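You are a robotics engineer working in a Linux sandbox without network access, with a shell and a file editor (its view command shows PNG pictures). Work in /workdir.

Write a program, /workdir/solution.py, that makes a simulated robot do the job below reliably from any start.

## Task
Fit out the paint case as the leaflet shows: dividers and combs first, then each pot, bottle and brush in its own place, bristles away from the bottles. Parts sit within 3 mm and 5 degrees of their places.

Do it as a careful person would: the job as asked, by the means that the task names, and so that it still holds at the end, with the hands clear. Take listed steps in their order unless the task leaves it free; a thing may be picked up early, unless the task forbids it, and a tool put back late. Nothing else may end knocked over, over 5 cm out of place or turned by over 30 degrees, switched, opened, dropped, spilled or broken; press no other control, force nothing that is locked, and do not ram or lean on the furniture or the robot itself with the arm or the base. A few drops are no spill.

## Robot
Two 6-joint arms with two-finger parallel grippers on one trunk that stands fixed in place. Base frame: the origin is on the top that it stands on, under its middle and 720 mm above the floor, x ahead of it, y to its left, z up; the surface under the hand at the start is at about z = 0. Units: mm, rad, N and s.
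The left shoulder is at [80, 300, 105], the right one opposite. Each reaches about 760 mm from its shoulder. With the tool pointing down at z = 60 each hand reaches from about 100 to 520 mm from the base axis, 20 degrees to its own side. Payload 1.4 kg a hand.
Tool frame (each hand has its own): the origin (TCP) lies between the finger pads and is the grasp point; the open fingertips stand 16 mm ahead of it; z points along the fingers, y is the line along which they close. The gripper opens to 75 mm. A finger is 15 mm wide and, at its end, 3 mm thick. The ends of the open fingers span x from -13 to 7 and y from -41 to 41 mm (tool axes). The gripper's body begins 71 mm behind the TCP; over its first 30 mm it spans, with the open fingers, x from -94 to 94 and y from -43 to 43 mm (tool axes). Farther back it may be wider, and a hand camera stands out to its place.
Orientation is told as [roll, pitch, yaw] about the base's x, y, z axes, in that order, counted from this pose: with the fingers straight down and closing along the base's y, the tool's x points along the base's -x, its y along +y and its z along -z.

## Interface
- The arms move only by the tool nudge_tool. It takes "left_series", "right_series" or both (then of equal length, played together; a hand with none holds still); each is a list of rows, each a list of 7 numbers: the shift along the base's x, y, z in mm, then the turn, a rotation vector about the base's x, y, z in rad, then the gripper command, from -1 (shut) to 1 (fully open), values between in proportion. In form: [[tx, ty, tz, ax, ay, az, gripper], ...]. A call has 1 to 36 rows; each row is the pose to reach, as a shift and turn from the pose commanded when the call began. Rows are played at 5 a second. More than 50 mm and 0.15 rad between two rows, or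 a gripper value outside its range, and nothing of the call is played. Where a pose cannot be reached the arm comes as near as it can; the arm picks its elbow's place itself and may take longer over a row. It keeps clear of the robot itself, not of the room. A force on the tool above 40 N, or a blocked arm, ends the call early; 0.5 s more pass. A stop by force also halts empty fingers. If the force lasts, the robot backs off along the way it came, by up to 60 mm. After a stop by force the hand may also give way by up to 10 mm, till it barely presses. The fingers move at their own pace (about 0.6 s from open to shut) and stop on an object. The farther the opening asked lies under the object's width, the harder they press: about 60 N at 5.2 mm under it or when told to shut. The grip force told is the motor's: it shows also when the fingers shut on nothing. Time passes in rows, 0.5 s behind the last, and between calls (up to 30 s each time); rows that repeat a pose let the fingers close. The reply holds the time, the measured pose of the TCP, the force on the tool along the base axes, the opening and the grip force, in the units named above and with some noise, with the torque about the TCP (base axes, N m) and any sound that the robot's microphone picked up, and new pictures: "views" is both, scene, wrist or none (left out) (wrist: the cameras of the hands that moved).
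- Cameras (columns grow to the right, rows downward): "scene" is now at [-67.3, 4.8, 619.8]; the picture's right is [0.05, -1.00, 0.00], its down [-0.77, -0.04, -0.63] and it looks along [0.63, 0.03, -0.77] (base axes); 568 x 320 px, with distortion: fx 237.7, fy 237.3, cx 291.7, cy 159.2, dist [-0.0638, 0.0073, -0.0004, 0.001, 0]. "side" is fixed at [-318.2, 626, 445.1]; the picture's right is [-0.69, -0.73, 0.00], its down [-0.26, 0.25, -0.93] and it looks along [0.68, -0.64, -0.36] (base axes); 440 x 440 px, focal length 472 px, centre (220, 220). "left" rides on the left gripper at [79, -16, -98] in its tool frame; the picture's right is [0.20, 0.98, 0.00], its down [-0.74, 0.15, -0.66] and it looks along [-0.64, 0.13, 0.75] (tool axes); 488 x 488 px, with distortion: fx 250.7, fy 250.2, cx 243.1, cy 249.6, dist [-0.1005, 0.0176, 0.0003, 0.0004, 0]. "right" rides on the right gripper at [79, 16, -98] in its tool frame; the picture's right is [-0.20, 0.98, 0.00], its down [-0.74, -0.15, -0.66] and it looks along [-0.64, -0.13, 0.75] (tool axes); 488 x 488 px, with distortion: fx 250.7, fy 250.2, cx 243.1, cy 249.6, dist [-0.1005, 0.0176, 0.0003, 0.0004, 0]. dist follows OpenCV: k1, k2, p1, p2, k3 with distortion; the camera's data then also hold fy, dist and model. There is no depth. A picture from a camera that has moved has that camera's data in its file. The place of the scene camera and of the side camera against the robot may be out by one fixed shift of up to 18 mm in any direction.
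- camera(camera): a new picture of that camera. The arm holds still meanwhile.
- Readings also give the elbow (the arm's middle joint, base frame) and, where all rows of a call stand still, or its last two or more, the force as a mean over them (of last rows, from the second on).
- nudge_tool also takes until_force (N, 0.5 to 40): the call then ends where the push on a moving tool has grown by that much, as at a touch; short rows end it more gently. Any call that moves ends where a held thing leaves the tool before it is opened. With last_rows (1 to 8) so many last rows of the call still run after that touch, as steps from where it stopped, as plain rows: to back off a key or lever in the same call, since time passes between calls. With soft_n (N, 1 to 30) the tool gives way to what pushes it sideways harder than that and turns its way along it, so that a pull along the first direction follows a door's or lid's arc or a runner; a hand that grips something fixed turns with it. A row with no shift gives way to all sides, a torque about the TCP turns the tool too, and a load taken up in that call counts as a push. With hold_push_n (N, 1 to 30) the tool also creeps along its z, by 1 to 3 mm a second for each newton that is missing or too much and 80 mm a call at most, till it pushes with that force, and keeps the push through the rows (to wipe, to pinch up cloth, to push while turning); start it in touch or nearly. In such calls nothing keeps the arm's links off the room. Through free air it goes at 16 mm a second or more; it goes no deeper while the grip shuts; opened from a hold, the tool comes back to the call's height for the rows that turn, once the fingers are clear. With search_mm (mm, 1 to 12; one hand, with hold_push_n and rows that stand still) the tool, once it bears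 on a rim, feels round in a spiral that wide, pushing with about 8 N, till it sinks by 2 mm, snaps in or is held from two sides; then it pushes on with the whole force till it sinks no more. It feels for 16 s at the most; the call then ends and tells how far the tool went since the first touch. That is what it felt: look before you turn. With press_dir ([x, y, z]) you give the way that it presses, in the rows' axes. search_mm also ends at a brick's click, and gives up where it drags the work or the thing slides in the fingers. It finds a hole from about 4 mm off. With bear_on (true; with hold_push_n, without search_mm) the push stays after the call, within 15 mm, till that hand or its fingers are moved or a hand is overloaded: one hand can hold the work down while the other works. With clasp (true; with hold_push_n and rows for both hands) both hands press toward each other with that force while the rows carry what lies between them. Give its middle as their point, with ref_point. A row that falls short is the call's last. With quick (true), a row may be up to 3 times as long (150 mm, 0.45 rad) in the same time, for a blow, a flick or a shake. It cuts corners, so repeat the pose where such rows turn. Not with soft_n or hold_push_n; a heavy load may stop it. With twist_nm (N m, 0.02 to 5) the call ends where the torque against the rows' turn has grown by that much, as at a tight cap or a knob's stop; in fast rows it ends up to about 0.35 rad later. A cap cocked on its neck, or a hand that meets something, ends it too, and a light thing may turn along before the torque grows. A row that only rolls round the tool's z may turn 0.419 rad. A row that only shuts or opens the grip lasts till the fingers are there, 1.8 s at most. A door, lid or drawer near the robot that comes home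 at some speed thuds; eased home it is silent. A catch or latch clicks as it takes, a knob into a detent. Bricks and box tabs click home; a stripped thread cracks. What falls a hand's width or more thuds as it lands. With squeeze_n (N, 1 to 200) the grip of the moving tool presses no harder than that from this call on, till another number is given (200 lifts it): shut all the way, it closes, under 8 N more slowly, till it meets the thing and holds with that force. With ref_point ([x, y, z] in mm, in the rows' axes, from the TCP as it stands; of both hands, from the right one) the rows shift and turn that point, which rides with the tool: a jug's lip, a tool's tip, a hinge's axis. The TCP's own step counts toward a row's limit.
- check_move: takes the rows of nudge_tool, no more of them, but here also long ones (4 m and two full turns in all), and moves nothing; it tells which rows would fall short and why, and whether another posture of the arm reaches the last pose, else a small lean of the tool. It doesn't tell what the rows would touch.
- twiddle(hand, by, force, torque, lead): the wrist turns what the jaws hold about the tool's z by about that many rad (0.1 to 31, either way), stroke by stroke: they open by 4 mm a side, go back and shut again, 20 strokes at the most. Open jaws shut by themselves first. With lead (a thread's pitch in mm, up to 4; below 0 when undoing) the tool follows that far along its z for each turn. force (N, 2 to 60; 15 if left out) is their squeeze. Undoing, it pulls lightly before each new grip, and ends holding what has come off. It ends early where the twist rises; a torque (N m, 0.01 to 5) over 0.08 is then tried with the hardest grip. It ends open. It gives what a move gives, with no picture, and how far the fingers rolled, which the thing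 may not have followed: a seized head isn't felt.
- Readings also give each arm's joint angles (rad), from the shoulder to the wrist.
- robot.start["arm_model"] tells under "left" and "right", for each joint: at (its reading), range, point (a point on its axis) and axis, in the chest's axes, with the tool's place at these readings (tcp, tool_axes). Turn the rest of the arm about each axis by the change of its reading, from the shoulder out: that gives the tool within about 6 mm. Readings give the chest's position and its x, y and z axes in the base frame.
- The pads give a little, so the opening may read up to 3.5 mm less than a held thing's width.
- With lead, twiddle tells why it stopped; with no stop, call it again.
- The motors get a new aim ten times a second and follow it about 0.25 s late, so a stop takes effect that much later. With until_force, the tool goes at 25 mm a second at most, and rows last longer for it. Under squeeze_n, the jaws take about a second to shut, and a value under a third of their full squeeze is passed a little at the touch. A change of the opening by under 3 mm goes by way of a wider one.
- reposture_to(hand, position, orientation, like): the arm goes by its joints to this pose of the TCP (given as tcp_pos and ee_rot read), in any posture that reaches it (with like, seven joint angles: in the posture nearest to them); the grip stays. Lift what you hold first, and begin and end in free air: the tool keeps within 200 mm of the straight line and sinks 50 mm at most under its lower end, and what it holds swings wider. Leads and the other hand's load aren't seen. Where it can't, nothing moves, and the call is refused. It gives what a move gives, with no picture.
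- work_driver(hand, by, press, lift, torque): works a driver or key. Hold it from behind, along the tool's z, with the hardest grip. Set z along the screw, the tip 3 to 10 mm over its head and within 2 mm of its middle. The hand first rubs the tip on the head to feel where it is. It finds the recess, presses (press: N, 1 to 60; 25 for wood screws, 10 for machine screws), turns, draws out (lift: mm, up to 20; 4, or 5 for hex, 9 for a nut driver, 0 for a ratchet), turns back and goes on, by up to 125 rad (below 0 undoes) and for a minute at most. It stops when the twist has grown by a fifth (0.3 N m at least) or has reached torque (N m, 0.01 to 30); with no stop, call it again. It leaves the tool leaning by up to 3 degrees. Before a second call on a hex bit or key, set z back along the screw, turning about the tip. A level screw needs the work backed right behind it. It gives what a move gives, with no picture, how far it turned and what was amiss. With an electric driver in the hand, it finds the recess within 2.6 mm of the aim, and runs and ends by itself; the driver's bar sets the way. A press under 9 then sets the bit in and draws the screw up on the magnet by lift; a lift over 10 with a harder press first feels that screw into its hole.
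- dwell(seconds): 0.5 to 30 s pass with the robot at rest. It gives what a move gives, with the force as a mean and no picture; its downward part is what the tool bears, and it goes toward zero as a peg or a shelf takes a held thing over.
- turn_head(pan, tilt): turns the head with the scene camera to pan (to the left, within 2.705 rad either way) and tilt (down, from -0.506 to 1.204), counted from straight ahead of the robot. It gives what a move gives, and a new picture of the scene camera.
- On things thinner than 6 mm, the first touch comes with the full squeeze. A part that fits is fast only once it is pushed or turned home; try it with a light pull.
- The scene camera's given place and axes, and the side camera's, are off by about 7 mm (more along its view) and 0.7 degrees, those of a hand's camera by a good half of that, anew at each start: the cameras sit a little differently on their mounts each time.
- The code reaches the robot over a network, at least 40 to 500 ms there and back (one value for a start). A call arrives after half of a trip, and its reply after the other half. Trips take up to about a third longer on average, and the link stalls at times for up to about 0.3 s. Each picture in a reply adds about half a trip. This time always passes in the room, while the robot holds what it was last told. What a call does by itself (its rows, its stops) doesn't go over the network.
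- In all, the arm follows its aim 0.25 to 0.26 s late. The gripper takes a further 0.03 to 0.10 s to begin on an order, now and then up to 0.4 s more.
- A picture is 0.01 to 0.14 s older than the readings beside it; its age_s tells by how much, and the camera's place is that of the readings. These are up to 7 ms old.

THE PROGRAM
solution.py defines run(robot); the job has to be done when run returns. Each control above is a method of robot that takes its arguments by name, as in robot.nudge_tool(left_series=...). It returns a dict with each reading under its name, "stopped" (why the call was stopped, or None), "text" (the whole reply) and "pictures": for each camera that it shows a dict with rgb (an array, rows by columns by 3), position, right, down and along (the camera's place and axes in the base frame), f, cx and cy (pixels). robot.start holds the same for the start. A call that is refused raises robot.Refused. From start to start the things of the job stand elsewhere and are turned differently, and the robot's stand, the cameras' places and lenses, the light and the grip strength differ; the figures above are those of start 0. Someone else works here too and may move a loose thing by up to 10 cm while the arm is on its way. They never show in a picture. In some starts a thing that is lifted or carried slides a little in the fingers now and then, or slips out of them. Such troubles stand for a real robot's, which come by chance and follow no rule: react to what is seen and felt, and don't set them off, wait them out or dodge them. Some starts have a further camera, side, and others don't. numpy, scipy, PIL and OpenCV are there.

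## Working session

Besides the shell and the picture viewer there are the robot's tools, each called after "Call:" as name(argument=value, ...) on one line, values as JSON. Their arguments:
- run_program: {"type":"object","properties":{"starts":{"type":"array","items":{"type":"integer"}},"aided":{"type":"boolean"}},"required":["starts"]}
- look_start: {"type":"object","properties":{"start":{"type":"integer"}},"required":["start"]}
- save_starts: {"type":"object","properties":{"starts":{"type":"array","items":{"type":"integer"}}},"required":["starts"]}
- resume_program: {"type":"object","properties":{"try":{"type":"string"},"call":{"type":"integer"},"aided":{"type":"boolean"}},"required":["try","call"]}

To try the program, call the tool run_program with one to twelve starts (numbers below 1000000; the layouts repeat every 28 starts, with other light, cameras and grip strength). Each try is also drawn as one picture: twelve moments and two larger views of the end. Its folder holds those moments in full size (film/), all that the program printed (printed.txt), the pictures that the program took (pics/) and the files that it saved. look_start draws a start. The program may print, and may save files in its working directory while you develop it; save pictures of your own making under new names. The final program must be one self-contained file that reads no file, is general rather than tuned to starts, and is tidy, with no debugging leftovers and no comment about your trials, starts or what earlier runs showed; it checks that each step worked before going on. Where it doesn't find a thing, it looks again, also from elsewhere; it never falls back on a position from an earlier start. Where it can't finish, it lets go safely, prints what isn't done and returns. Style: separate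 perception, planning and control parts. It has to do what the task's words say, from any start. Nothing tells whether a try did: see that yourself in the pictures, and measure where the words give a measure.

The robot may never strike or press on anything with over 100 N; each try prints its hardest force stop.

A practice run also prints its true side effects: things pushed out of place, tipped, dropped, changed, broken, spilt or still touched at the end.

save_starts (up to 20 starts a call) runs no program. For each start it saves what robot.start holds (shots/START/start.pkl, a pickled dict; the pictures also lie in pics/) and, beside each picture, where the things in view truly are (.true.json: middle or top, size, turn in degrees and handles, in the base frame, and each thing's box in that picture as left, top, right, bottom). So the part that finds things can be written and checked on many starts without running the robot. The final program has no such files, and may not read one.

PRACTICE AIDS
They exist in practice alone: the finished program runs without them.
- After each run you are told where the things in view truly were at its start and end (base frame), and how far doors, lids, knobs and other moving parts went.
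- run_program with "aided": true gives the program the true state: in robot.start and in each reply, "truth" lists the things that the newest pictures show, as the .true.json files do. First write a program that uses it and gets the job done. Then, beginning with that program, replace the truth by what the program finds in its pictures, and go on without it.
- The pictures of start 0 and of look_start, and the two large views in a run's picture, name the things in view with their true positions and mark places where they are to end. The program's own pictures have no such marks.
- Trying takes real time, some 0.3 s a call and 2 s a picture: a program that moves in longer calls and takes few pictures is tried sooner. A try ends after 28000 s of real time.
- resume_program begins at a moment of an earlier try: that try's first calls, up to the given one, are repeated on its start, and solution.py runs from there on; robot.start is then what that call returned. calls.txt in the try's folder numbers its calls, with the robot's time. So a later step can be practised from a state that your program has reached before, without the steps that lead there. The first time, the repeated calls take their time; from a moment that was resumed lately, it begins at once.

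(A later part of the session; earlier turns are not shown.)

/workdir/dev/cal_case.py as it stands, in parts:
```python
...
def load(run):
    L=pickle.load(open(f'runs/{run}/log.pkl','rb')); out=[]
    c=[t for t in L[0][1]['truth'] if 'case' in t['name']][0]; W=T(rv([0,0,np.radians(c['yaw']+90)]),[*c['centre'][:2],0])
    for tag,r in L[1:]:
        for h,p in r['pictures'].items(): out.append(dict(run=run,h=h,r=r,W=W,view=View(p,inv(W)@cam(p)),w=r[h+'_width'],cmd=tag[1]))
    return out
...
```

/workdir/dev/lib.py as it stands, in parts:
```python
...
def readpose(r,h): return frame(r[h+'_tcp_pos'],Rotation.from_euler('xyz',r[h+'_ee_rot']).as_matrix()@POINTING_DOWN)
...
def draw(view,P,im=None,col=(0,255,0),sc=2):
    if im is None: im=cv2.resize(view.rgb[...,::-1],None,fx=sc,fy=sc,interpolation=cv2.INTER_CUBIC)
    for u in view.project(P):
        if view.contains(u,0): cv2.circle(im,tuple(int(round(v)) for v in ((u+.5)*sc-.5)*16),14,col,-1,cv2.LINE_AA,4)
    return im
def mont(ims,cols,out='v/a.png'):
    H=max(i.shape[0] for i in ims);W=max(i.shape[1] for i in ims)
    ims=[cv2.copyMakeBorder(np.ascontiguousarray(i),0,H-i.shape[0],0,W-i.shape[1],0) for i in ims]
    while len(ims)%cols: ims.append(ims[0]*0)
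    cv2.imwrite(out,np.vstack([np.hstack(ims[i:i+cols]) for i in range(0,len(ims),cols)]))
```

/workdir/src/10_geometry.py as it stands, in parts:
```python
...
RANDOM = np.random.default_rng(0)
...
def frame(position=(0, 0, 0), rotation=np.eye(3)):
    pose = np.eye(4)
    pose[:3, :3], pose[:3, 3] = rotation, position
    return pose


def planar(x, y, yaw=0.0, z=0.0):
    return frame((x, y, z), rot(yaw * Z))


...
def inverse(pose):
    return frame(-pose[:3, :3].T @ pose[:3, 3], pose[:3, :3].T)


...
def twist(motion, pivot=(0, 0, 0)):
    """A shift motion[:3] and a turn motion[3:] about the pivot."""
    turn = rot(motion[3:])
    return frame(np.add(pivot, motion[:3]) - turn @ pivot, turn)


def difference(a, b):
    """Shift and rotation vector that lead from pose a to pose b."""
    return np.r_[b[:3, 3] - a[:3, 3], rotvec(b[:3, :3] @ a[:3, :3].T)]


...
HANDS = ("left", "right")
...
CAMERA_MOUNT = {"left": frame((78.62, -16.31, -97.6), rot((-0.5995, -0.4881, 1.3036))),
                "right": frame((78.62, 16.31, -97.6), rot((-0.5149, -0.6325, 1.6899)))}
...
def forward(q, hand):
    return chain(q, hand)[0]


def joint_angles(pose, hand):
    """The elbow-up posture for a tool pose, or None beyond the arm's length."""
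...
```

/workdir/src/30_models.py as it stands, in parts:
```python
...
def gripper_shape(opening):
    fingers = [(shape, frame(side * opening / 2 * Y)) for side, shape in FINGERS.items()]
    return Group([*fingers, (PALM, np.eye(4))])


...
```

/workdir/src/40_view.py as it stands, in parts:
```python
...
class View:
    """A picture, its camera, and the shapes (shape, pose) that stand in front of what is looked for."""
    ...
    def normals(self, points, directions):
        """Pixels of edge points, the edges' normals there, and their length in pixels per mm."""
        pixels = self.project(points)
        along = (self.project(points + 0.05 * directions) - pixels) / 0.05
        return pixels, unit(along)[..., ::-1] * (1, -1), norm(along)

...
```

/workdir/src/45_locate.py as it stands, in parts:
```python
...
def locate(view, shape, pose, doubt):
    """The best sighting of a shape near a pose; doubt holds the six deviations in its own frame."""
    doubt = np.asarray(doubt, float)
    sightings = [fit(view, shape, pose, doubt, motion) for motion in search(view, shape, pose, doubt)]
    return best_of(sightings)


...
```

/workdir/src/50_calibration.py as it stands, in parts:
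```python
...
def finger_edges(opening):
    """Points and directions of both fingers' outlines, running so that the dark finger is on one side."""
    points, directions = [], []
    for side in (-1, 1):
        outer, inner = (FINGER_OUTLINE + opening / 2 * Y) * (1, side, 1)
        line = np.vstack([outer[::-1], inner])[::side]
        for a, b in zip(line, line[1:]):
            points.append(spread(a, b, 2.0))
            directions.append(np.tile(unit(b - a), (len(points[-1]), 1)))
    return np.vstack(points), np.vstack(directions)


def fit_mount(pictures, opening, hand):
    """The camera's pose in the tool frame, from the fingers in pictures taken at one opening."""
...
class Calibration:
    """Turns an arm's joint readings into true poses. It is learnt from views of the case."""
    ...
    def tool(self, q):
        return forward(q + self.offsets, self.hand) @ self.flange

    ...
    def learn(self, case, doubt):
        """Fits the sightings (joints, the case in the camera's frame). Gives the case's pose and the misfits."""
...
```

```bash
cd /workdir; cat dev/lib.py dev/t3.py dev/t.py; cat solution.py
```

```text
import glob,pickle,sys,json,os,time
for _f in sorted(glob.glob('/workdir/src/*.py')): exec(compile(open(_f).read(),_f,'exec'))
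np.set_printoptions(precision=2,suppress=True,linewidth=200)
def readpose(r,h): return frame(r[h+'_tcp_pos'],Rotation.from_euler('xyz',r[h+'_ee_rot']).as_matrix()@POINTING_DOWN)
def campose(p):
    u,_,v=np.linalg.svd(np.array([p['right'],p['down'],p['along']]).T); return frame(p['position'],u@v)
def draw(view,P,im=None,col=(0,255,0),sc=2):
    if im is None: im=cv2.resize(view.rgb[...,::-1],None,fx=sc,fy=sc,interpolation=cv2.INTER_CUBIC)
    for u in view.project(P):
        if view.contains(u,0): cv2.circle(im,tuple(int(round(v)) for v in ((u+.5)*sc-.5)*16),14,col,-1,cv2.LINE_AA,4)
    return im
def mont(ims,cols,out='v/a.png'):
    H=max(i.shape[0] for i in ims);W=max(i.shape[1] for i in ims)
    ims=[cv2.copyMakeBorder(np.ascontiguousarray(i),0,H-i.shape[0],0,W-i.shape[1],0) for i in ims]
    while len(ims)%cols: ims.append(ims[0]*0)
    cv2.imwrite(out,np.vstack([np.hstack(ims[i:i+cols]) for i in range(0,len(ims),cols)]))
exec(open('dev/lib.py').read())
FX=pickle.load(open('dev/finger2.pkl','rb'))[1]; obs=pickle.load(open('dev/armobs.pkl','rb'))
for run in ('005_start0','005_start12','005_start25'):
    L=pickle.load(open(f'runs/{run}/log.pkl','rb')); c=[t for t in L[0][1]['truth'] if 'case' in t['name']][0]; W=planar(*c['centre'][:2],np.radians(c['yaw']+90))
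    for h in HANDS:
        R=[r for tag,r in L[1:] if h in r['pictures']]; O=[o for o in obs if o['run']==run and o['h']==h]
        ps=[r['pictures'][h] for r in R if r[h+'_width']>73]; t0=time.time(); m=fit_mount(ps[:5],75,h); m1=fit_mount([L[0][1]['pictures'][h]],75,h)
        ref=twist(FX[(run,h)],CAMERA_MOUNT[h][:3,3])@CAMERA_MOUNT[h]
        print(run,h,len(ps),'tcp in cam err',inverse(m)[:3,3]-inverse(ref)[:3,3],inverse(m1)[:3,3]-inverse(ref)[:3,3],'rot',difference(m,ref)[3:]*57,'%.1f'%(time.time()-t0))
        out=[]; t0=time.time()
        for r,o in list(zip(R,O))[::3]:
            T=readpose(r,h); v=View(r['pictures'][h],T@m,[(gripper_shape(r[h+'_width']),T)])
            s=locate(v,CASE,W@planar(*RANDOM.normal(size=3)*[10,10,.01]),(20,20,15,.05,.05,.05))
            if s.pose is None: out.append('none'); continue
            e=difference(inverse(s.pose)@v.pose,o['C']); out.append('%.2f/%.2f/%.2f e%.1f'%(s.edges,s.colour,s.shown,norm(e[:3])))
        print('   ',out,'%.1f'%(time.time()-t0))
exec(open('dev/lib.py').read())
I=np.eye(4); ims=[]
AREA=((-20,620),(-650,900))
for s in [int(a) for a in sys.argv[1:]]:
    L=pickle.load(open(glob.glob(f'runs/009_start{s}/log.pkl')[0],'rb')); p=L[2]['pictures']['scene']
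    bl=[(arm_shape(joint_angles(readpose(L[2],h),h),h),I) for h in HANDS]+[(TRUNK,I)]
    v=View(p,campose(p)); [v.cover(*b) for b in bl]; v0=View(p,campose(p)); im=None; t0=time.time(); out=[]
    plain=brush_shape('red'); plain.paint={}
    items=[('case',CASE,1,0,2),('leaflet',LEAFLET,1,0,0),('rack',Group([(RACK,I)]+[(SHORT_DIVIDER,planar(0,y,0,5)) for y in RACK_SLOTS]),2,0,5),('long',Group([(STAND,I),(LONG_DIVIDER,planar(0,0,0,5))]),2,0,6),
      ('brack',Group([(BRUSH_RACK,I)]+[(plain,planar(0,y,0,20)) for y in (-54,-18,18,54)]),1,0,4)]
    P=leaflet_parts()
    items+=[(p.name,p.shape,len(p.symmetries),p.rest,4) for k in ('pot','comb','bottle') for p in P if p.kind==k]
    for name,shape,turns,z,n in items:
        if name=='leaflet':
            S=[locate(v,shape,case@planar(135,y),(20,30,3,.003,.02,.06)) for y in (0,-60)]
        else: S=hunt(v,shape,z,turns,AREA)
        S=sorted([x for x in S if x.pose is not None],key=lambda x:-x.score)
        if not S: out.append(name+' none'); continue
        b=S[0]; o=[x for x in S if norm(x.pose[:3,3]-b.pose[:3,3])>20 or (turns==1 and x.pose[:3,0]@b.pose[:3,0]<0)]
        if name=='case': case=b.pose
        out.append('%s %.2f/%.2f/%.2f|%.2f'%(name.split()[0],b.edges,b.colour,b.score,o[0].score if o else 0)+(' s%.1f'%b.shown if b.shown<.8 else ''))
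        im=draw(v,apply(b.pose,visible_edges(v,shape,b.pose)[0][::2]),im,sc=1.15); v.cover(shape,b.pose)
    print(s,'%.1fs'%(time.time()-t0),'; '.join(out)); ims.append(im)
mont(ims,3)
"""Fits out the paint case: dividers, combs, pots, bottles and brushes.

Parts of the program:
  geometry    frames, the arm's kinematics and the shapes of the things
  perception  finds the things in pictures and calibrates the arms on the case
  planning    chooses hands, grips, viewpoints and clear paths
  control     moves the arms, grips, and feels the parts into their places
  job         the order of work, its checks and its second attempts

Units are mm, rad and N. Poses are 4 x 4 matrices. The case's frame has its origin
under its middle, x towards its back wall and y to the left.
"""
import itertools

import cv2
import numpy as np
from scipy.optimize import least_squares
from scipy.spatial import ConvexHull
from scipy.spatial.transform import Rotation

# =============================================================================
# Geometry: frames
# =============================================================================

X, Y, Z = np.eye(3)


def rot(vector):
    """The rotation matrix of a rotation vector."""
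    return cv2.Rodrigues(np.asarray(vector, float))[0]


def rotvec(matrix):
    return Rotation.from_matrix(matrix[:3, :3]).as_rotvec()


def frame(position=(0, 0, 0), rotation=np.eye(3)):
    pose = np.eye(4)
    pose[:3, :3], pose[:3, 3] = rotation, position
    return pose


def planar(x, y, yaw=0.0, z=0.0):
    return frame((x, y, z), rot(yaw * Z))


def heading(pose):
    return np.arctan2(pose[1, 0] - pose[0, 1], pose[0, 0] + pose[1, 1])


def inverse(pose):
    return frame(-pose[:3, :3].T @ pose[:3, 3], pose[:3, :3].T)


def apply(pose, points):
    return np.asarray(points) @ pose[:3, :3].T + pose[:3, 3]


def twist(motion, pivot=(0, 0, 0)):
    """A shift motion[:3] and a turn motion[3:] about the pivot."""
    turn = rot(motion[3:])
    return frame(np.add(pivot, motion[:3]) - turn @ pivot, turn)


def difference(a, b):
    """Shift and rotation vector that lead from pose a to pose b."""
    return np.r_[b[:3, 3] - a[:3, 3], rotvec(b[:3, :3] @ a[:3, :3].T)]


def between(a, b, share):
    return twist(difference(a, b) * share, a[:3, 3]) @ a


def norm(vectors):
    return np.linalg.norm(vectors, axis=-1)


def unit(vectors):
    return vectors / np.maximum(norm(vectors), 1e-9)[..., None]


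def grid(*axes):
    return np.stack(np.meshgrid(*axes, indexing="ij"), -1).reshape(-1, len(axes)).astype(float)


def spread(a, b, spacing):
    """Evenly spaced points on the line from a to b, short of its ends."""
    a, b = np.asarray(a, float), np.asarray(b, float)
    count = max(1, int(norm(b - a) / spacing))
    return a + (b - a) * ((np.arange(count) + 0.5) / count)[:, None]


# =============================================================================
# Geometry: the arms (the right one mirrors the left one)
# =============================================================================

HANDS = ("left", "right")
MIRROR = {"left": np.eye(4), "right": np.diag([1.0, -1, 1, 1])}
ARM_BASE = np.array([60.0, 300, 105])
SHOULDER_OUT, UPPER_ARM, FOREARM, ELBOW_BEND, WRIST_LINK = 20.0, 264.0, 252.3, 0.24, 74.0
TCP_FROM_WRIST = np.array([44.0, 0, 166.3])
JOINT_RANGE = np.array([[-2.583, 3.019], [-1.536, 2.059], [0.3, 3.054],
                        [-1.536, 1.536], [0.035, 3.107], [-2.059, 2.059]])
JOINT_STIFFNESS = np.array([80.0, 80, 80, 10, 10, 10]) * 1000  # N mm / rad
FULL_OPENING = 75.0
POINTING_DOWN = np.diag([-1.0, 1, -1])
CAMERA_MOUNT = {"left": frame((78.62, -16.31, -97.6), rot((-0.5995, -0.4881, 1.3036))),
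                "right": frame((78.62, 16.31, -97.6), rot((-0.5149, -0.6325, 1.6899)))}


def chain(q, hand):
    """The tool's pose, and a point on each joint's axis."""
    swing = rot(-q[0] * Z)
    pitch = np.cumsum(q[1:4]) - (0, ELBOW_BEND, 0)
    links = np.c_[np.sin(pitch), np.zeros(3), np.cos(pitch)] * [[UPPER_ARM], [FOREARM], [WRIST_LINK]]
    joints = ARM_BASE + np.cumsum(np.vstack([0 * X, SHOULDER_OUT * X, links, 0 * X]), 0) @ swing.T
    turn = swing @ rot(pitch[2] * Y) @ rot((np.pi / 2 - q[4]) * X) @ rot(-q[5] * Z)
    mirror = MIRROR[hand]
    return mirror @ frame(joints[5] + turn @ TCP_FROM_WRIST, turn) @ mirror, apply(mirror, joints)


def forward(q, hand):
    return chain(q, hand)[0]


def joint_angles(pose, hand):
    """The elbow-up posture for a tool pose, or None beyond the arm's length."""
    pose = MIRROR[hand] @ pose @ MIRROR[hand]
    across, along = pose[:3, 0], pose[:3, 2]
    wrist = pose[:3, 3] - pose[:3, :3] @ TCP_FROM_WRIST - ARM_BASE
    azimuth = np.arctan2(wrist[1], wrist[0])
    outward = np.array([np.cos(azimuth), np.sin(azimuth), 0])
    sideways = np.array([-outward[1], outward[0], 0])
    pitch = np.arctan2(along @ outward, along[2]) % (2 * np.pi)
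    front = np.sin(pitch) * Z - np.cos(pitch) * outward
    u = wrist @ outward - SHOULDER_OUT - WRIST_LINK * np.sin(pitch)
    v = wrist[2] - WRIST_LINK * np.cos(pitch)
    cosine = (u * u + v * v - UPPER_ARM ** 2 - FOREARM ** 2) / (2 * UPPER_ARM * FOREARM)
    if abs(cosine) >= 1:
        return None
    bend = np.arccos(cosine)
    shoulder = np.arctan2(u, v) - np.arctan2(FOREARM * np.sin(bend), UPPER_ARM + FOREARM * cosine)
    elbow = bend + ELBOW_BEND
    return np.array([-azimuth, shoulder, elbow, pitch - shoulder - elbow,
                     np.arccos(np.clip(-along @ sideways, -1, 1)),
                     np.arctan2(-pose[:3, 1] @ front, -across @ front)])


def joint_margin(q):
    return -1.0 if q is None else min((q - JOINT_RANGE[:, 0]).min(), (JOINT_RANGE[:, 1] - q).min())


def hand_pose(position, yaw=0.0, lean=0.0, roll=0.0):
    """A pose with the fingers down, leaning towards the direction yaw."""
    return frame(position, rot(yaw * Z) @ rot(-lean * Y) @ rot(roll * X) @ POINTING_DOWN)

import pickle
def readpose(r,h): return frame(r[h+'_tcp_pos'],Rotation.from_euler('xyz',r[h+'_ee_rot']).as_matrix()@POINTING_DOWN)
def run(robot):
    L=[robot.start]; cmd={h:readpose(robot.start,h) for h in HANDS}
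    q0={h:joint_angles(cmd[h],h) for h in HANDS}
    way=[np.array([0,0.05,1.55,1.4,1.57,0]),np.array([-1.6,0.05,1.55,1.4,1.57,0]),np.array([-2.2,0.5,1.15,1.4,1.57,0])]
    S={}
    for h in HANDS:
        qs=[]; a=q0[h]
        for b,n in zip(way,(6,17,8)):
            qs+=[a+(b-a)*(k+1)/n for k in range(n)]; a=b
        qs+=[a]*2
        S[h+'_series']=[[float(v) for v in difference(cmd[h],forward(q,h))]+[1.] for q in qs]
    r=robot.nudge_tool(**S,views='wrist'); L.append(r); print(r['stopped'],'reach' in r['text'])
    for pan,tilt in ((0,1.0),(.8,.95),(-.8,.95)):
        L.append(robot.turn_head(pan=pan,tilt=tilt))
    pickle.dump(L,open('log.pkl','wb'))
```

View /workdir/start0/pics/000_scene.png

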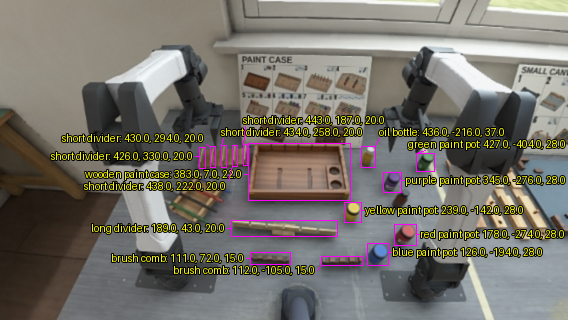

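```bash
cd /workdir && cat dev/cal_finger2.py; ls -lt v | head -20; ls runs/005_start0 runs/006_start0
```

```text
import sys; sys.path.insert(0,'dev')
from vis import *
import pickle
np.set_printoptions(precision=2,suppress=True,linewidth=200)
F0=np.array([[15.3,5.5,0,6.7,1.8,-3.6,2],[11.8,8.5,0,7.4,2.4,-8.6,2.6],[-13.2,8.2,0.8,7.8,6.5,-27,6],[-50,7.75,2.9,8.2,21.4,-52,17]],float)
F0=np.array([F0,F0]); NS=(2,12,18)
def verts(F,sg,w): return np.array([[(xi,sg*(w/2+yi),z),(xo,sg*(w/2+t),z),(xf,sg*(w/2+tf),z),(xf,sg*w/2,z)] for z,xi,yi,xo,t,xf,tf in F])
def both(F,w,h): return [verts(F[k],sg*(1 if h=='left' else -1),w) for k,sg in enumerate((-1,1))]
def samples(F,w,h):
    P=[];D=[]
    for V in both(F,w,h):
        for i,n in enumerate(NS):
            for j in range(4):
                a,b=V[i,j],V[i+1,j]; P.append(a+(b-a)*((np.arange(n)+.5)/n*(.8 if i==2 else 1))[:,None]); D.append(np.tile((b-a)/np.linalg.norm(b-a),(n,1)))
        for j in range(4):
            a,b=V[0,j],V[0,(j+1)%4]; P.append(a+(b-a)*np.array([[.4],[.6]])); D.append(np.tile((b-a)/np.linalg.norm(b-a),(2,1)))
    return np.vstack(P),np.vstack(D)
def hulls(F,w,h): return [ConvexHull(V[i:i+2].reshape(-1,3)).equations for V in both(F,w,h) for i in range(3)]+[ConvexHull([(x,y,z) for x in (-60,8) for y in (-62,62) for z in (-56,-130)]).equations]
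def silhouette(v,F,w,h):
    P,D=samples(F,w,h); uv,n,_=normals(v,P,D); eye=v.pose[:3,3]; H=hulls(F,w,h); hit=[]
    for s in (-.4,.4,-4,4):
        far=eye+v.rays(uv+s*n)*400; hit.append(np.any([hull_hides(e,eye,far) for e in H],0))
    return (hit[0]!=hit[1])&np.where(hit[0],~hit[3],~hit[2])&v.inside(uv),np.where(hit[0],1.,-1.)
if __name__=='__main__':
    G={}
    for run in ('005_start0','005_start12','005_start25'):
        for tag,r in pickle.load(open(f'runs/{run}/log.pkl','rb'))[1:]:
            for h,p in r['pictures'].items():
                w=min((0,18.9,38,56,75),key=lambda x:abs(x-r[h+'_width'])); G.setdefault((run,h),{}).setdefault(w,[]).append(p)
    for k in G: G[k]=[(View(dict(ps[0],rgb=np.mean([p['rgb'] for p in ps],0)),MOUNT[k[1]]),w) for w,ps in G[k].items() if w>0]
    for s in range(32):
        r=pickle.load(open(f'shots/{s}/start.pkl','rb'))
        for h in ('left','right'): G[(s,h)]=[(View(r['pictures'][h],MOUNT[h]),75.)]
    X=pickle.load(open("dev/finger2.pkl","rb"))[1]; F=F0.copy(); free=np.ones(F.shape,bool); free[:,3,0]=False; free[:,:2,2]=False
    sigF=np.ones(F.shape)*3; sigF[...,5]=5; L=np.diag(1/np.array([3]*3+[.005]*3)**2)
    for it,reach in enumerate((8,6,5,5,4,4,3,3,3,2.5,2.5,2,2)):
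        m=free.sum(); H=np.diag(1/sigF[free]**2); b=H@(F-F0)[free]; keep={}; qs=[]
        for k,vs in G.items():
            h=k[1]; A=L.copy(); a=L@X[k]; B=np.zeros((6,m)); C=np.zeros((m,m)); c=np.zeros(m); q=[]
            for v,w in vs:
                v.pose=twist(X[k],MOUNT[h][:3,3])@MOUNT[h]
                ok,sign=silhouette(v,F,w,h); P,D=samples(F,w,h); dP=[]
                for ij in zip(*np.nonzero(free)):
                    E=F.copy(); E[ij]+=1; dP.append((samples(E,w,h)[0]-P)[ok])
                P=P[ok]; uv,n,_=normals(v,P,D[ok]); off,st=v.edges(uv,n,reach,sign[ok])
                f=lambda Q:(v.project(Q)*n).sum(1); g=np.array([(f(P+e*.01)-f(P))/.01 for e in np.eye(3)]).T
                Jp=-np.c_[g,np.cross(P-v.pose[:3,3],g)]; Jq=np.einsum('knj,nj->nk',np.array(dP),g); r=-off
                W=st/(st+5)/(1+(r/max(.6,reach*.4))**2)**2*(4 if len(vs)>1 else .5); q.append(np.mean((np.abs(r)<.5)&(st>0)))
                A+=(Jp.T*W)@Jp; a+=(Jp.T*W)@r; B+=(Jp.T*W)@Jq; C+=(Jq.T*W)@Jq; c+=(Jq.T*W)@r
            Ai=np.linalg.inv(A); H+=C-B.T@Ai@B; b+=c-B.T@Ai@a; keep[k]=(Ai,a,B); qs.append(np.mean(q))
        d=-np.linalg.solve(H,b); F[free]+=d
        for k,(Ai,a,B) in keep.items(): X[k]=X[k]-Ai@(a+B@d)
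        print(reach,np.array(qs[:6]),np.median(qs),np.min(qs),flush=True)
    print(F); A=np.array(list(X.values()))*[1,1,1,57.3,57.3,57.3]; print(A[:6]); print(A[[6,7,30,31,56,57]]); print(A[6::2].mean(0),A[7::2].mean(0),A[6:].std(0),np.abs(A).max(0)); print(np.array(qs))
    pickle.dump((F,X),open('dev/finger2.pkl','wb'))
total 25132
-rw-r--r-- 1 agent agent 3899143 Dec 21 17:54 a.png
-rw-r--r-- 1 agent agent 1475071 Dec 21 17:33 b.png
-rw-r--r-- 1 agent agent  739222 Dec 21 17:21 r15.png
-rw-r--r-- 1 agent agent  811107 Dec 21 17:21 r11.png
-rw-r--r-- 1 agent agent  762698 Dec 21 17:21 r9.png
-rw-r--r-- 1 agent agent 4504077 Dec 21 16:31 ov3.png
-rw-r--r-- 1 agent agent 4577680 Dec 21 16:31 ov2.png
-rw-r--r-- 1 agent agent 4407108 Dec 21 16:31 ov1.png
-rw-r--r-- 1 agent agent 4539044 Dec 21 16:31 ov0.png
runs/005_start0:
calls.txt
film
film.png
log.pkl
pics
printed.txt
solution.py

runs/006_start0:
calls.txt
film
film.png
log.pkl
pics
printed.txt
solution.py
```

```bash
cd /workdir && export OMP_NUM_THREADS=1 OPENBLAS_NUM_THREADS=1 && cat > dev/t4.py <<'EOF'
exec(open('dev/lib.py').read())
FX=pickle.load(open('dev/finger2.pkl','rb'))[1]
ims=[]
for s in (0,12):
  r=pickle.load(open(f'shots/{s}/start.pkl','rb'))
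  for h in HANDS:
    ref=twist(FX[(s,h)],CAMERA_MOUNT[h][:3,3])@CAMERA_MOUNT[h]
    v=View(r['pictures'][h],ref); P,D=finger_edges(75); px,n,_=v.normals(P,D)
    im=draw(v,P,sc=1.5)
    for u,nn in zip(px[::4],n[::4]): cv2.line(im,tuple((u*1.5).astype(int)),tuple(((u+8*nn)*1.5).astype(int)),(0,0,255),1)
    ims.append(im[330:])
mont(ims,2)
EOF
python dev/t4.py
```

```text
(no output)
```

View /workdir/v/a.png

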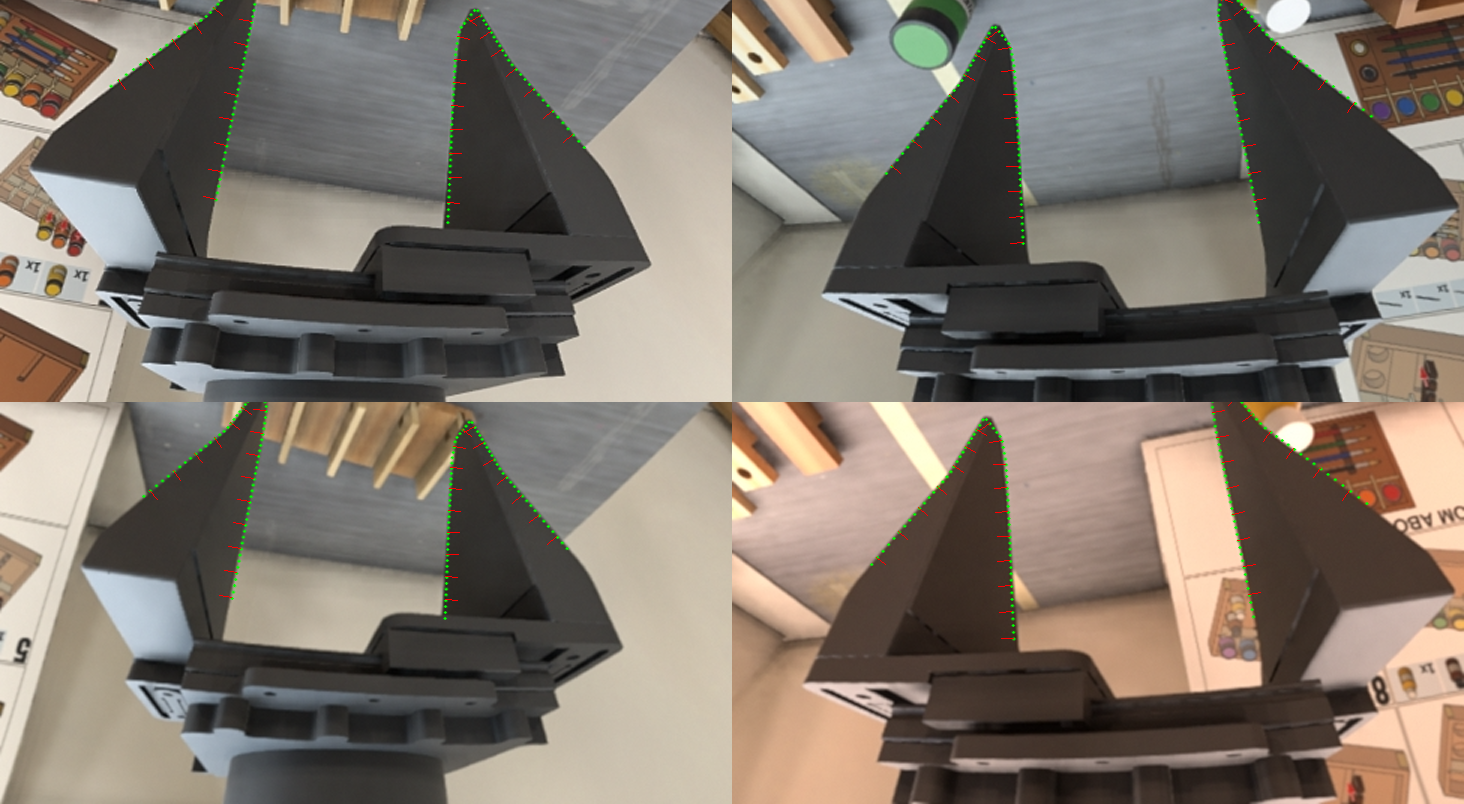

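```bash
cd /workdir && export OMP_NUM_THREADS=1 OPENBLAS_NUM_THREADS=1 && sed -i 's/line = np.vstack(\[outer\[::-1\], inner\])\[::side\]/line = np.vstack([outer[::-1], inner])[::-side]/' src/50_calibration.py && cat > dev/t3.py <<'EOF'
exec(open('dev/lib.py').read())
FX=pickle.load(open('dev/finger2.pkl','rb'))[1]
for run in ('005_start0','005_start12','005_start25'):
    L=pickle.load(open(f'runs/{run}/log.pkl','rb')); c=[t for t in L[0][1]['truth'] if 'case' in t['name']][0]; W=planar(*c['centre'][:2],np.radians(c['yaw']+90))
    for h in HANDS:
        R=[r for tag,r in L[1:] if h in r['pictures']]
        ps=[r['pictures'][h] for r in R if r[h+'_width']>73]; t0=time.time(); m=fit_mount(ps[:5],75,h); m1=fit_mount([L[0][1]['pictures'][h]],75,h)
        ref=twist(FX[(run,h)],CAMERA_MOUNT[h][:3,3])@CAMERA_MOUNT[h]
        print(run,h,len(ps),'tcp in cam err',inverse(m)[:3,3]-inverse(ref)[:3,3],inverse(m1)[:3,3]-inverse(ref)[:3,3],'rot',difference(m,ref)[3:]*57,'%.1f'%(time.time()-t0))
        S=[]
        for r in R:
            T=readpose(r,h); v=View(r['pictures'][h],T@m,[(gripper_shape(r[h+'_width']),T)])
            s=locate(v,CASE,W@planar(*RANDOM.normal(size=3)*[10,10,.01]),(20,20,15,.05,.05,.05))
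            if s.edges>.75: S.append((joint_angles(T,h),inverse(v.pose)@s.pose))
        for sub in (S,S[::4]):
            cal=Calibration(h); cal.mount=m; cal.sightings=sub; t0=time.time()
            W2,mis=cal.learn(W@planar(12,-10,.01),(15,15,.02))
            e=np.array([difference(W2,cal.tool(q)@m@seen) for q,seen in S])
            print('   ',len(sub),'case err',difference(W,W2)[[0,1,5]]*[1,1,57],'off',cal.offsets*57,'fl',difference(np.eye(4),cal.flange)*[1,1,1,57,57,57],'rms',np.sqrt((e**2).mean(0))*[1,1,1,57,57,57],'mis %.1f'%mis.max(),'%.1f'%(time.time()-t0))
EOF
python dev/t3.py
```

```text
005_start0 left 6 tcp in cam err [ 0.12  0.09 -0.32] [ 0.12  0.   -0.26] rot [ 0.04 -0.02 -0.17] 0.6
    21 case err [0.57 1.47 0.37] off [-0.74  0.18  0.43  0.7  -0.11  2.47] fl [-0.6  -0.54 -0.95  0.13 -0.06 -0.  ] rms [0.84 1.14 1.17 0.16 0.16 0.18] mis 2.5 1.1
    6 case err [-0.07 -0.37  0.5 ] off [-0.49  0.26  0.09  0.88 -0.12  2.82] fl [-0.66 -0.22  0.03  0.06 -0.1  -0.05] rms [0.84 1.22 1.13 0.25 0.15 0.17] mis 2.5 0.2
005_start0 right 6 tcp in cam err [-0.21 -0.05 -0.06] [-0.21 -0.02 -0.24] rot [-0.06  0.08 -0.06] 0.6
    22 case err [-6.45  0.6  -0.19] off [-0.43  0.31  0.41  2.01 -0.18  0.15] fl [-0.41  0.55 -0.97 -0.11 -0.04 -0.06] rms [0.88 1.16 0.72 0.15 0.18 0.18] mis 2.4 1.0
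    6 case err [-4.07  0.97 -0.05] off [-0.71  0.62 -0.18  2.11 -0.13 -0.16] fl [-0.05  0.49 -0.15 -0.06  0.08 -0.06] rms [1.19 1.49 0.78 0.15 0.2  0.25] mis 1.1 0.3
005_start12 left 6 tcp in cam err [ 0.03 -0.14  0.09] [ 0.04 -0.22  0.06] rot [-0.14  0.25 -0.41] 0.6
    22 case err [17.83 -1.56  0.09] off [-0.12 -0.03 -0.18 -3.67  0.2   2.01] fl [-0.48 -0.38 -1.28 -0.06  0.3  -0.01] rms [0.73 0.9  0.78 0.11 0.11 0.16] mis 1.9 1.5
    6 case err [17.87 -3.07  0.17] off [ 0.03  0.29 -0.81 -3.26  0.29  2.27] fl [-0.69 -0.25 -0.3   0.02  0.27 -0.03] rms [0.99 1.   0.73 0.13 0.18 0.15] mis 1.1 0.4
005_start12 right 6 tcp in cam err [-0.25  0.01 -0.19] [-0.24  0.1  -0.48] rot [-0.14  0.14 -0.1 ] 0.6
    20 case err [-0.77  3.58 -0.03] off [-0.66  0.57  0.08  0.94 -1.88  1.54] fl [-0.42  0.62 -1.05 -0.15  0.05 -0.03] rms [0.98 1.34 1.05 0.24 0.18 0.22] mis 2.3 0.9
    5 case err [-3.06  2.38 -0.13] off [-0.42  0.12  0.58  0.9  -1.9   1.77] fl [-0.15 -0.12 -0.6  -0.26  0.15  0.07] rms [1.33 1.44 1.27 0.26 0.29 0.21] mis 2.2 0.3
005_start25 left 6 tcp in cam err [ 0.18  0.06 -0.25] [ 0.15 -0.05 -0.19] rot [ 0.1   0.01 -0.04] 0.6
    22 case err [-2.27  5.01  0.42] off [-0.63  0.31 -0.02  2.01  0.84 -2.65] fl [-0.34 -0.59 -0.33  0.17 -0.02  0.14] rms [0.83 0.99 0.83 0.12 0.12 0.15] mis 1.7 1.1
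    6 case err [-1.2   3.83  0.44] off [-0.56  0.61 -0.62  2.18  0.76 -2.59] fl [-0.28 -0.5   0.22  0.09 -0.02  0.13] rms [0.94 1.37 0.9  0.19 0.11 0.15] mis 1.3 0.3
005_start25 right 6 tcp in cam err [-0.35 -0.36  0.27] [-0.35 -0.3   0.09] rot [-0.22  0.42 -0.27] 0.6
    21 case err [ 3.7   2.98 -0.02] off [-0.27  0.57 -0.21 -0.15 -0.92  0.87] fl [-0.52  0.48 -1.   -0.33  0.34 -0.03] rms [0.83 1.24 0.85 0.18 0.17 0.19] mis 2.1 1.0
    6 case err [ 3.86  4.02 -0.02] off [-0.29  0.77 -0.67  0.13 -0.98  0.88] fl [-0.06  0.62 -0.05 -0.18  0.25 -0.05] rms [0.96 1.42 0.84 0.23 0.17 0.2 ] mis 1.6 0.3
```

```bash
cd /workdir && export OMP_NUM_THREADS=1 OPENBLAS_NUM_THREADS=1 && cat > dev/t4.py <<'EOF'
exec(open('dev/lib.py').read())
L=pickle.load(open(f'runs/005_start12/log.pkl','rb'))
last=None
for tag,r in L:
    c=[t for t in r.get('truth',[]) if 'case' in t['name']]
    s=(list(r['pictures']),c[0]['centre'] if c else None,c[0]['yaw'] if c else None)
    if s!=last: print(tag,s)
    last=s
print(L[0][1]['truth'][:3]); print({k:v for k,v in L[0][1].items() if k not in('pictures','truth','text','arm_model')})
print(L[0][1]['arm_model']['left'])
EOF
python dev/t4.py; cat runs/005_start12/printed.txt | tail -20; cat dev/exp_base.py
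```

```text
None (['scene', 'right', 'left', 'side'], [371.0, 0.0, 22.0], -90.0)
('left', array([[ -0.96,   0.  ,   0.3 , 390.  ],
       [ -0.  ,   1.  ,  -0.  , 250.  ],
       [ -0.3 ,  -0.  ,  -0.96, 150.  ],
       [  0.  ,   0.  ,   0.  ,   1.  ]])) ([], [371.0, 0.0, 22.0], -90.0)
('left', array([[ -0.64,  -0.76,   0.11, 328.01],
       [ -0.76,   0.65,   0.06,  99.1 ],
       [ -0.12,  -0.05,  -0.99, 121.53],
       [  0.  ,   0.  ,   0.  ,   1.  ]])) (['left'], [371.0, 0.0, 22.0], -90.0)
('left', array([[ -0.96,  -0.  ,   0.3 , 350.  ],
       [ -0.  ,   1.  ,  -0.  , 150.  ],
       [ -0.3 ,   0.  ,  -0.96, 150.  ],
       [  0.  ,   0.  ,   0.  ,   1.  ]])) ([], [371.0, 0.0, 22.0], -90.0)
('right', array([[ -1.  ,   0.01,   0.08, 261.08],
       [ -0.  ,   0.99,  -0.14, -30.74],
       [ -0.08,  -0.14,  -0.99, 117.49],
       [  0.  ,   0.  ,   0.  ,   1.  ]])) (['right'], [371.0, 0.0, 22.0], -90.0)
('right', array([[  -0.96,   -0.  ,    0.3 ,  350.  ],
       [   0.  ,    1.  ,   -0.  , -150.  ],
       [  -0.3 ,    0.  ,   -0.96,  150.  ],
       [   0.  ,    0.  ,    0.  ,    1.  ]])) ([], [371.0, 0.0, 22.0], -90.0)
[{'name': 'wooden paint case', 'centre': [371.0, 0.0, 22.0], 'size': [290.0, 190.0, 44.0], 'yaw': -90.0, 'tilt': 0, 'foot_top_z': [0.0, 44.0]}, {'name': 'long divider', 'centre': [156.0, -43.0, 20.0], 'size': [278.0, 5.0, 30.0], 'yaw': -93.0, 'tilt': 0, 'foot_top_z': [5.0, 35.0]}, {'name': 'short divider', 'centre': [489.0, 371.0, 20.0], 'size': [5.0, 67.0, 30.0], 'yaw': -97.0, 'tilt': 0, 'foot_top_z': [5.0, 35.0]}]
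{'stopped': None, 'time': 0.0, 'left_tcp_pos': [396.8, 295.7, 119.2], 'left_ee_rot': [-0.007, 0.016, 0.002], 'left_contact_force': [-0.1, 0.9, -0.2], 'left_ft_torque': [0.04, 0.02, 0.01], 'left_width': 75.0, 'left_grasp_force': 0.2, 'left_joint angles': [0.009, 0.443, 0.0, 1.307, 1.407, 1.564, 0.01], 'left_elbow': [193.2, 297.9, 345.9], 'right_tcp_pos': [397.8, -296.0, 120.7], 'right_ee_rot': [0.007, 0.026, 0.002], 'right_contact_force': [0.1, 0.5, -0.7], 'right_ft_torque': [-0.01, 0.02, 0.0], 'right_width': 74.8, 'right_grasp_force': 0.1, 'right_joint angles': [0.009, 0.457, 0.0, 1.283, 1.428, 1.564, 0.007], 'right_elbow': [197.4, -299.9, 341.3], 'chest position': [0.1, -0.0, 105.1], 'chest axes': [[1.0, 0.0, 0.0], [0.0, 1.0, 0.0], [0.0, 0.0, 1.0]], 'head pan, tilt': [-0.157, 1.058]}
{'at': [0.00785, 0.44244, 0.0, 1.30795, 1.40743, 1.56347, 0.01012], 'range': [[-2.58309, 3.01942], [-1.53589, 2.05949], [0.0, 0.0], [0.03491, 3.05433], [-1.53589, 1.53589], [0.03491, 3.10669], [-2.05949, 2.05949]], 'point': [[60.0, 300.0, -40.9], [80.0, 299.8, 0.0], [80.0, 299.8, 0.0], [193.0, 298.9, 238.6], [444.8, 296.9, 253.9], [483.1, 296.6, 179.2], [443.0, 296.7, 144.6]], 'axis': [[0.0, 0.0, -1.0], [0.0079, 1.0, 0.0], [0.0, 0.0, 0.0], [0.0079, 1.0, 0.0], [0.0079, 1.0, 0.0], [0.9998, -0.0079, -0.0163], [0.0163, 0.0072, 0.9998]], 'slides': [False, False, False, False, False, False, False], 'tcp': [396.9, 295.7, 14.3], 'tool_axes': [[-0.9999, -0.0022, 0.0164], [-0.0023, 1.0, -0.0072], [-0.0163, -0.0072, -0.9998]]}
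right 3 [ 0.402  0.996 -4.067] [-0.003  0.01   0.   ]
right 4 [ 1.287 -2.27   0.607] [ 0.001 -0.01  -0.014]
right 5 [-2.254  2.296 -0.943] [0.003 0.01  0.006]
right 6 [ 1.499 -0.579  0.988] [-0.004 -0.004 -0.012]
right 7 [-2.193  0.047 -0.401] [0.01 0.   0.  ]
right 8 [ 0.054  0.432 -1.72 ] [-0.012  0.006  0.004]
right 9 [-2.826 -0.268 -0.208] [-0.002  0.008  0.01 ]
right 10 [3.994 0.976 3.545] [ 0.008 -0.014 -0.011]
right 11 [-0.364 -0.237 -0.065] [-0.002 -0.008 -0.007]
right 12 [ 0.08  -0.968  2.403] [ 0.012  0.001 -0.   ]
right 13 [-0.563  0.828  1.143] [-0.001 -0.006 -0.005]
right 14 [ 0.705  0.875 -7.031] [-0.008  0.013  0.001]
right 15 [-0.923 -0.309  1.934] [ 0.004 -0.013 -0.001]
right 16 [ 1.006  1.38  -0.675] [ 0.007  0.004 -0.003]
right 17 [-1.433 -0.312  2.235] [ 0.003 -0.004 -0.   ]
right 18 [ 0.072 -0.337  3.378] [0.008 0.004 0.002]
right 19 [-1.3    0.295  3.882] [ 0.005 -0.01  -0.006]
right 20 [-3.329  3.001 -1.077] [-0.002  0.011  0.01 ]
right 21 [-1.675 -1.803 -0.162] [ 0.003  0.007 -0.006]
right 22 [-0.815  1.06   3.567] [ 0.004 -0.013  0.003]
import pickle
LOG=[]
class A:
    def __init__(s,robot):
        s.r=robot; s.last=robot.start; s.g={'left':1,'right':1}
        s.cmd={h:tool(s.last,h) for h in s.g}; LOG.append((None,robot.start))
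    def rec(s,tag,r):
        s.last=r; LOG.append((tag,r)); return r
    def rows(s,h,Ms,views=None,g=None,**kw):
        if g is not None: s.g[h]=g
        C=s.cmd[h]
        rows=[list(M[:3,3]-C[:3,3])+list(logR(M[:3,:3]@C[:3,:3].T))+[s.g[h]] for M in Ms]
        kw[h+'_series']=[[float(v) for v in r] for r in rows]
        if views: kw['views']=views
        s.cmd[h]=Ms[-1]
        r=s.rec((h,Ms[-1]),s.r.nudge_tool(**kw))
        if 'out of reach' in r['text'] or r['stopped']: print('!!',r['stopped'],[l for l in r['text'].split('\n') if 'reach' in l])
        return r
    def move(s,h,M,views=None,g=None,hold=2,step=30,**kw):
        C=s.cmd[h]; d=M[:3,3]-C[:3,3]; w=logR(M[:3,:3]@C[:3,:3].T)
        n=int(max(np.linalg.norm(d)/step,np.linalg.norm(w)/0.12))+1
        Ms=[T(rv(w*k/n)@C[:3,:3],C[:3,3]+d*k/n) for k in range(1,n+1)]
        return s.rows(h,Ms+[Ms[-1]]*hold,views,g,**kw)
    def err(s,h):
        M=tool(s.last,h); C=s.cmd[h]
        return M[:3,3]-C[:3,3], logR(M[:3,:3]@C[:3,:3].T)
np.set_printoptions(precision=3,suppress=True,linewidth=200)
def chain(q):
    P=[];A=[]; R=rv([0,0,-q[0]]); p=np.array([60.,300,105]); P.append(p);A.append(np.array([0,0,-1.]))
    p=p+R@[20,0,0]; t=R[:,1]; P.append(p);A.append(t)
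    p=p+R@rv([0,q[1],0])@[0,0,264.]; P.append(p);A.append(t)
    p=p+R@rv([0,q[1]+q[2]-.24,0])@[0,0,252.3]; P.append(p);A.append(t)
    R=R@rv([0,q[1]+q[2]+q[3],0]); p=p+R@[0,0,74.]; P.append(p);A.append(-R[:,0])
    R=R@rv([np.pi/2-q[4],0,0]); P.append(p);A.append(-R[:,2]); R=R@rv([0,0,-q[5]])
    return T(R,p+R@[44,0,166.3]),np.array(P),np.array(A)
def fk(q,h):
    M=chain(q)[0]; return M if h=='left' else MIR@M@MIR
def grav(q):
    M,P,A=chain(q); tau=np.zeros(6)
    for m,c,n in ((1.2,(P[1]+P[2])/2,2),(.9,(P[2]+P[3])/2,3),(.45,P[3]*.3+P[4]*.7,4),(.4,P[4]+M[:3,2]*20,5),(.75,P[4]+M[:3,2]*80+M[:3,0]*5,6)):
        for i in range(n): tau[i]+=A[i]@np.cross(c-P[i],[0,0,-9.81*m])/1000
    return tau
```

```bash
cd /workdir && export OMP_NUM_THREADS=1 OPENBLAS_NUM_THREADS=1 && cat > dev/t4.py <<'EOF'
exec(open('dev/lib.py').read())
if not os.path.exists('dev/sight.pkl'):
  D={}
  for run in ('005_start0','005_start12','005_start25'):
    L=pickle.load(open(f'runs/{run}/log.pkl','rb')); c=[t for t in L[0][1]['truth'] if 'case' in t['name']][0]; W=planar(*c['centre'][:2],np.radians(c['yaw']+90))
    for h in HANDS:
        R=[r for tag,r in L[1:] if h in r['pictures']]
        ps=[r['pictures'][h] for r in R if r[h+'_width']>73]; m=fit_mount(ps[:5],75,h); S=[]
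        for r in R:
            T=readpose(r,h); v=View(r['pictures'][h],T@m,[(gripper_shape(r[h+'_width']),T)])
            s=locate(v,CASE,W,(20,20,15,.05,.05,.05))
            if s.edges>.75: S.append((joint_angles(T,h),inverse(v.pose)@s.pose))
        D[run,h]=(W,m,S)
  pickle.dump(D,open('dev/sight.pkl','wb'))
D=pickle.load(open('dev/sight.pkl','rb'))
QH=np.array([0,.45,1.29,1.41,1.57,0])
for (run,h),(W,m,S) in D.items():
    def tool(q,v): return frame(v[12:15])@forward(q+v[:6],h)@twist(v[6:12])
    def mis(v): return np.array([difference(tool(q,v),W@inverse(m@seen))*(1,1,1,200,200,200) for q,seen in S])
    d=np.r_[[.04]*6,[1.]*3,[.007]*3,[20.]*3]; d[0]=.01
    v=least_squares(lambda v:np.r_[mis(v*d).ravel(),v],np.zeros(15),loss='soft_l1',f_scale=2,diff_step=1e-3).x*d
    print(run,h,'off',v[:6]*57,'fl',v[6:12]*[1,1,1,57,57,57],'shift',v[12:],'home err',difference(forward(QH,h),tool(QH,v))*[1,1,1,57,57,57],'rms',np.sqrt((mis(v)**2).mean(0)))
    print('     err at views',np.array([difference(forward(q,h),W@inverse(m@seen))*[1,1,1,57,57,57] for q,seen in S]).mean(0),np.array([difference(forward(q,h),W@inverse(m@seen))*[1,1,1,57,57,57] for q,seen in S]).std(0))
EOF
python dev/t4.py
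```

```text
005_start0 left off [-0.34  0.11  0.26  0.92 -0.1   2.5 ] fl [-0.66 -0.47 -1.23  0.12 -0.05 -0.01] shift [ 1.72  0.45 -1.42] home err [-2.36 -0.2  -0.97 -0.18  1.24  2.86] rms [0.62 1.02 1.11 0.56 0.53 0.65]
     err at views [-0.64  3.24 -2.45  0.21  1.31  2.68] [1.58 1.36 1.61 0.29 0.52 0.28]
005_start0 right off [-0.21  0.3   0.37  2.07 -0.18  0.18] fl [-0.4   0.55 -1.   -0.11 -0.04 -0.06] shift [ 7.69 -1.71 -0.29] home err [-1.86 -1.72 -0.36  0.29  2.69 -0.33] rms [0.6  0.97 0.62 0.52 0.62 0.63]
     err at views [ 1.85 -9.03 -3.72 -1.82  1.88 -0.25] [1.35 1.56 1.93 0.27 0.25 0.21]
005_start12 left off [-0.04 -0.05 -0.22 -3.61  0.2   2.  ] fl [-0.5  -0.36 -1.34 -0.06  0.3  -0.01] shift [-17.29   1.96  -0.35] home err [-0.68  0.89 -0.26  0.21 -3.58  2.06] rms [0.63 0.88 0.77 0.39 0.39 0.56]
     err at views [-5.95 -9.47  5.15 -2.87 -2.36  1.97] [2.48 1.8  2.18 0.64 0.53 0.22]
005_start12 right off [-0.6   0.7   0.09  0.81 -1.89  1.56] fl [-0.55  0.77 -0.6  -0.11  0.02 -0.04] shift [ 0.64 -4.6   1.18] home err [-2.26 -0.71 -1.64  1.98  1.64 -2.16] rms [0.65 1.   0.79 0.66 0.62 0.78]
     err at views [-2.88 -4.64 -3.38  0.33  2.56 -1.57] [1.46 1.46 2.38 0.34 0.32 0.58]
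005_start25 left off [-0.2   0.2  -0.43  2.53  0.85 -2.66] fl [-0.48 -0.46 -0.9   0.17 -0.01  0.13] shift [ 4.95 -3.36 -3.07] home err [-3.38  1.84  0.52  0.59  2.31 -2.61] rms [0.63 0.89 0.77 0.43 0.42 0.54]
     err at views [ 1.9   6.61 -2.52  2.62  0.64 -2.26] [1.73 1.49 1.61 0.59 0.41 0.17]
005_start25 right off [-0.22  0.57 -0.03 -0.34 -0.93  0.88] fl [-0.52  0.52 -0.83 -0.31  0.34 -0.04] shift [-3.59 -3.35  0.95] home err [-1.35 -0.82 -1.56  1.24  0.55 -1.07] rms [0.65 0.99 0.69 0.62 0.6  0.7 ]
     err at views [-3.44 -0.18 -1.46  0.76  1.18 -0.69] [0.99 1.06 1.43 0.42 0.26 0.38]
```

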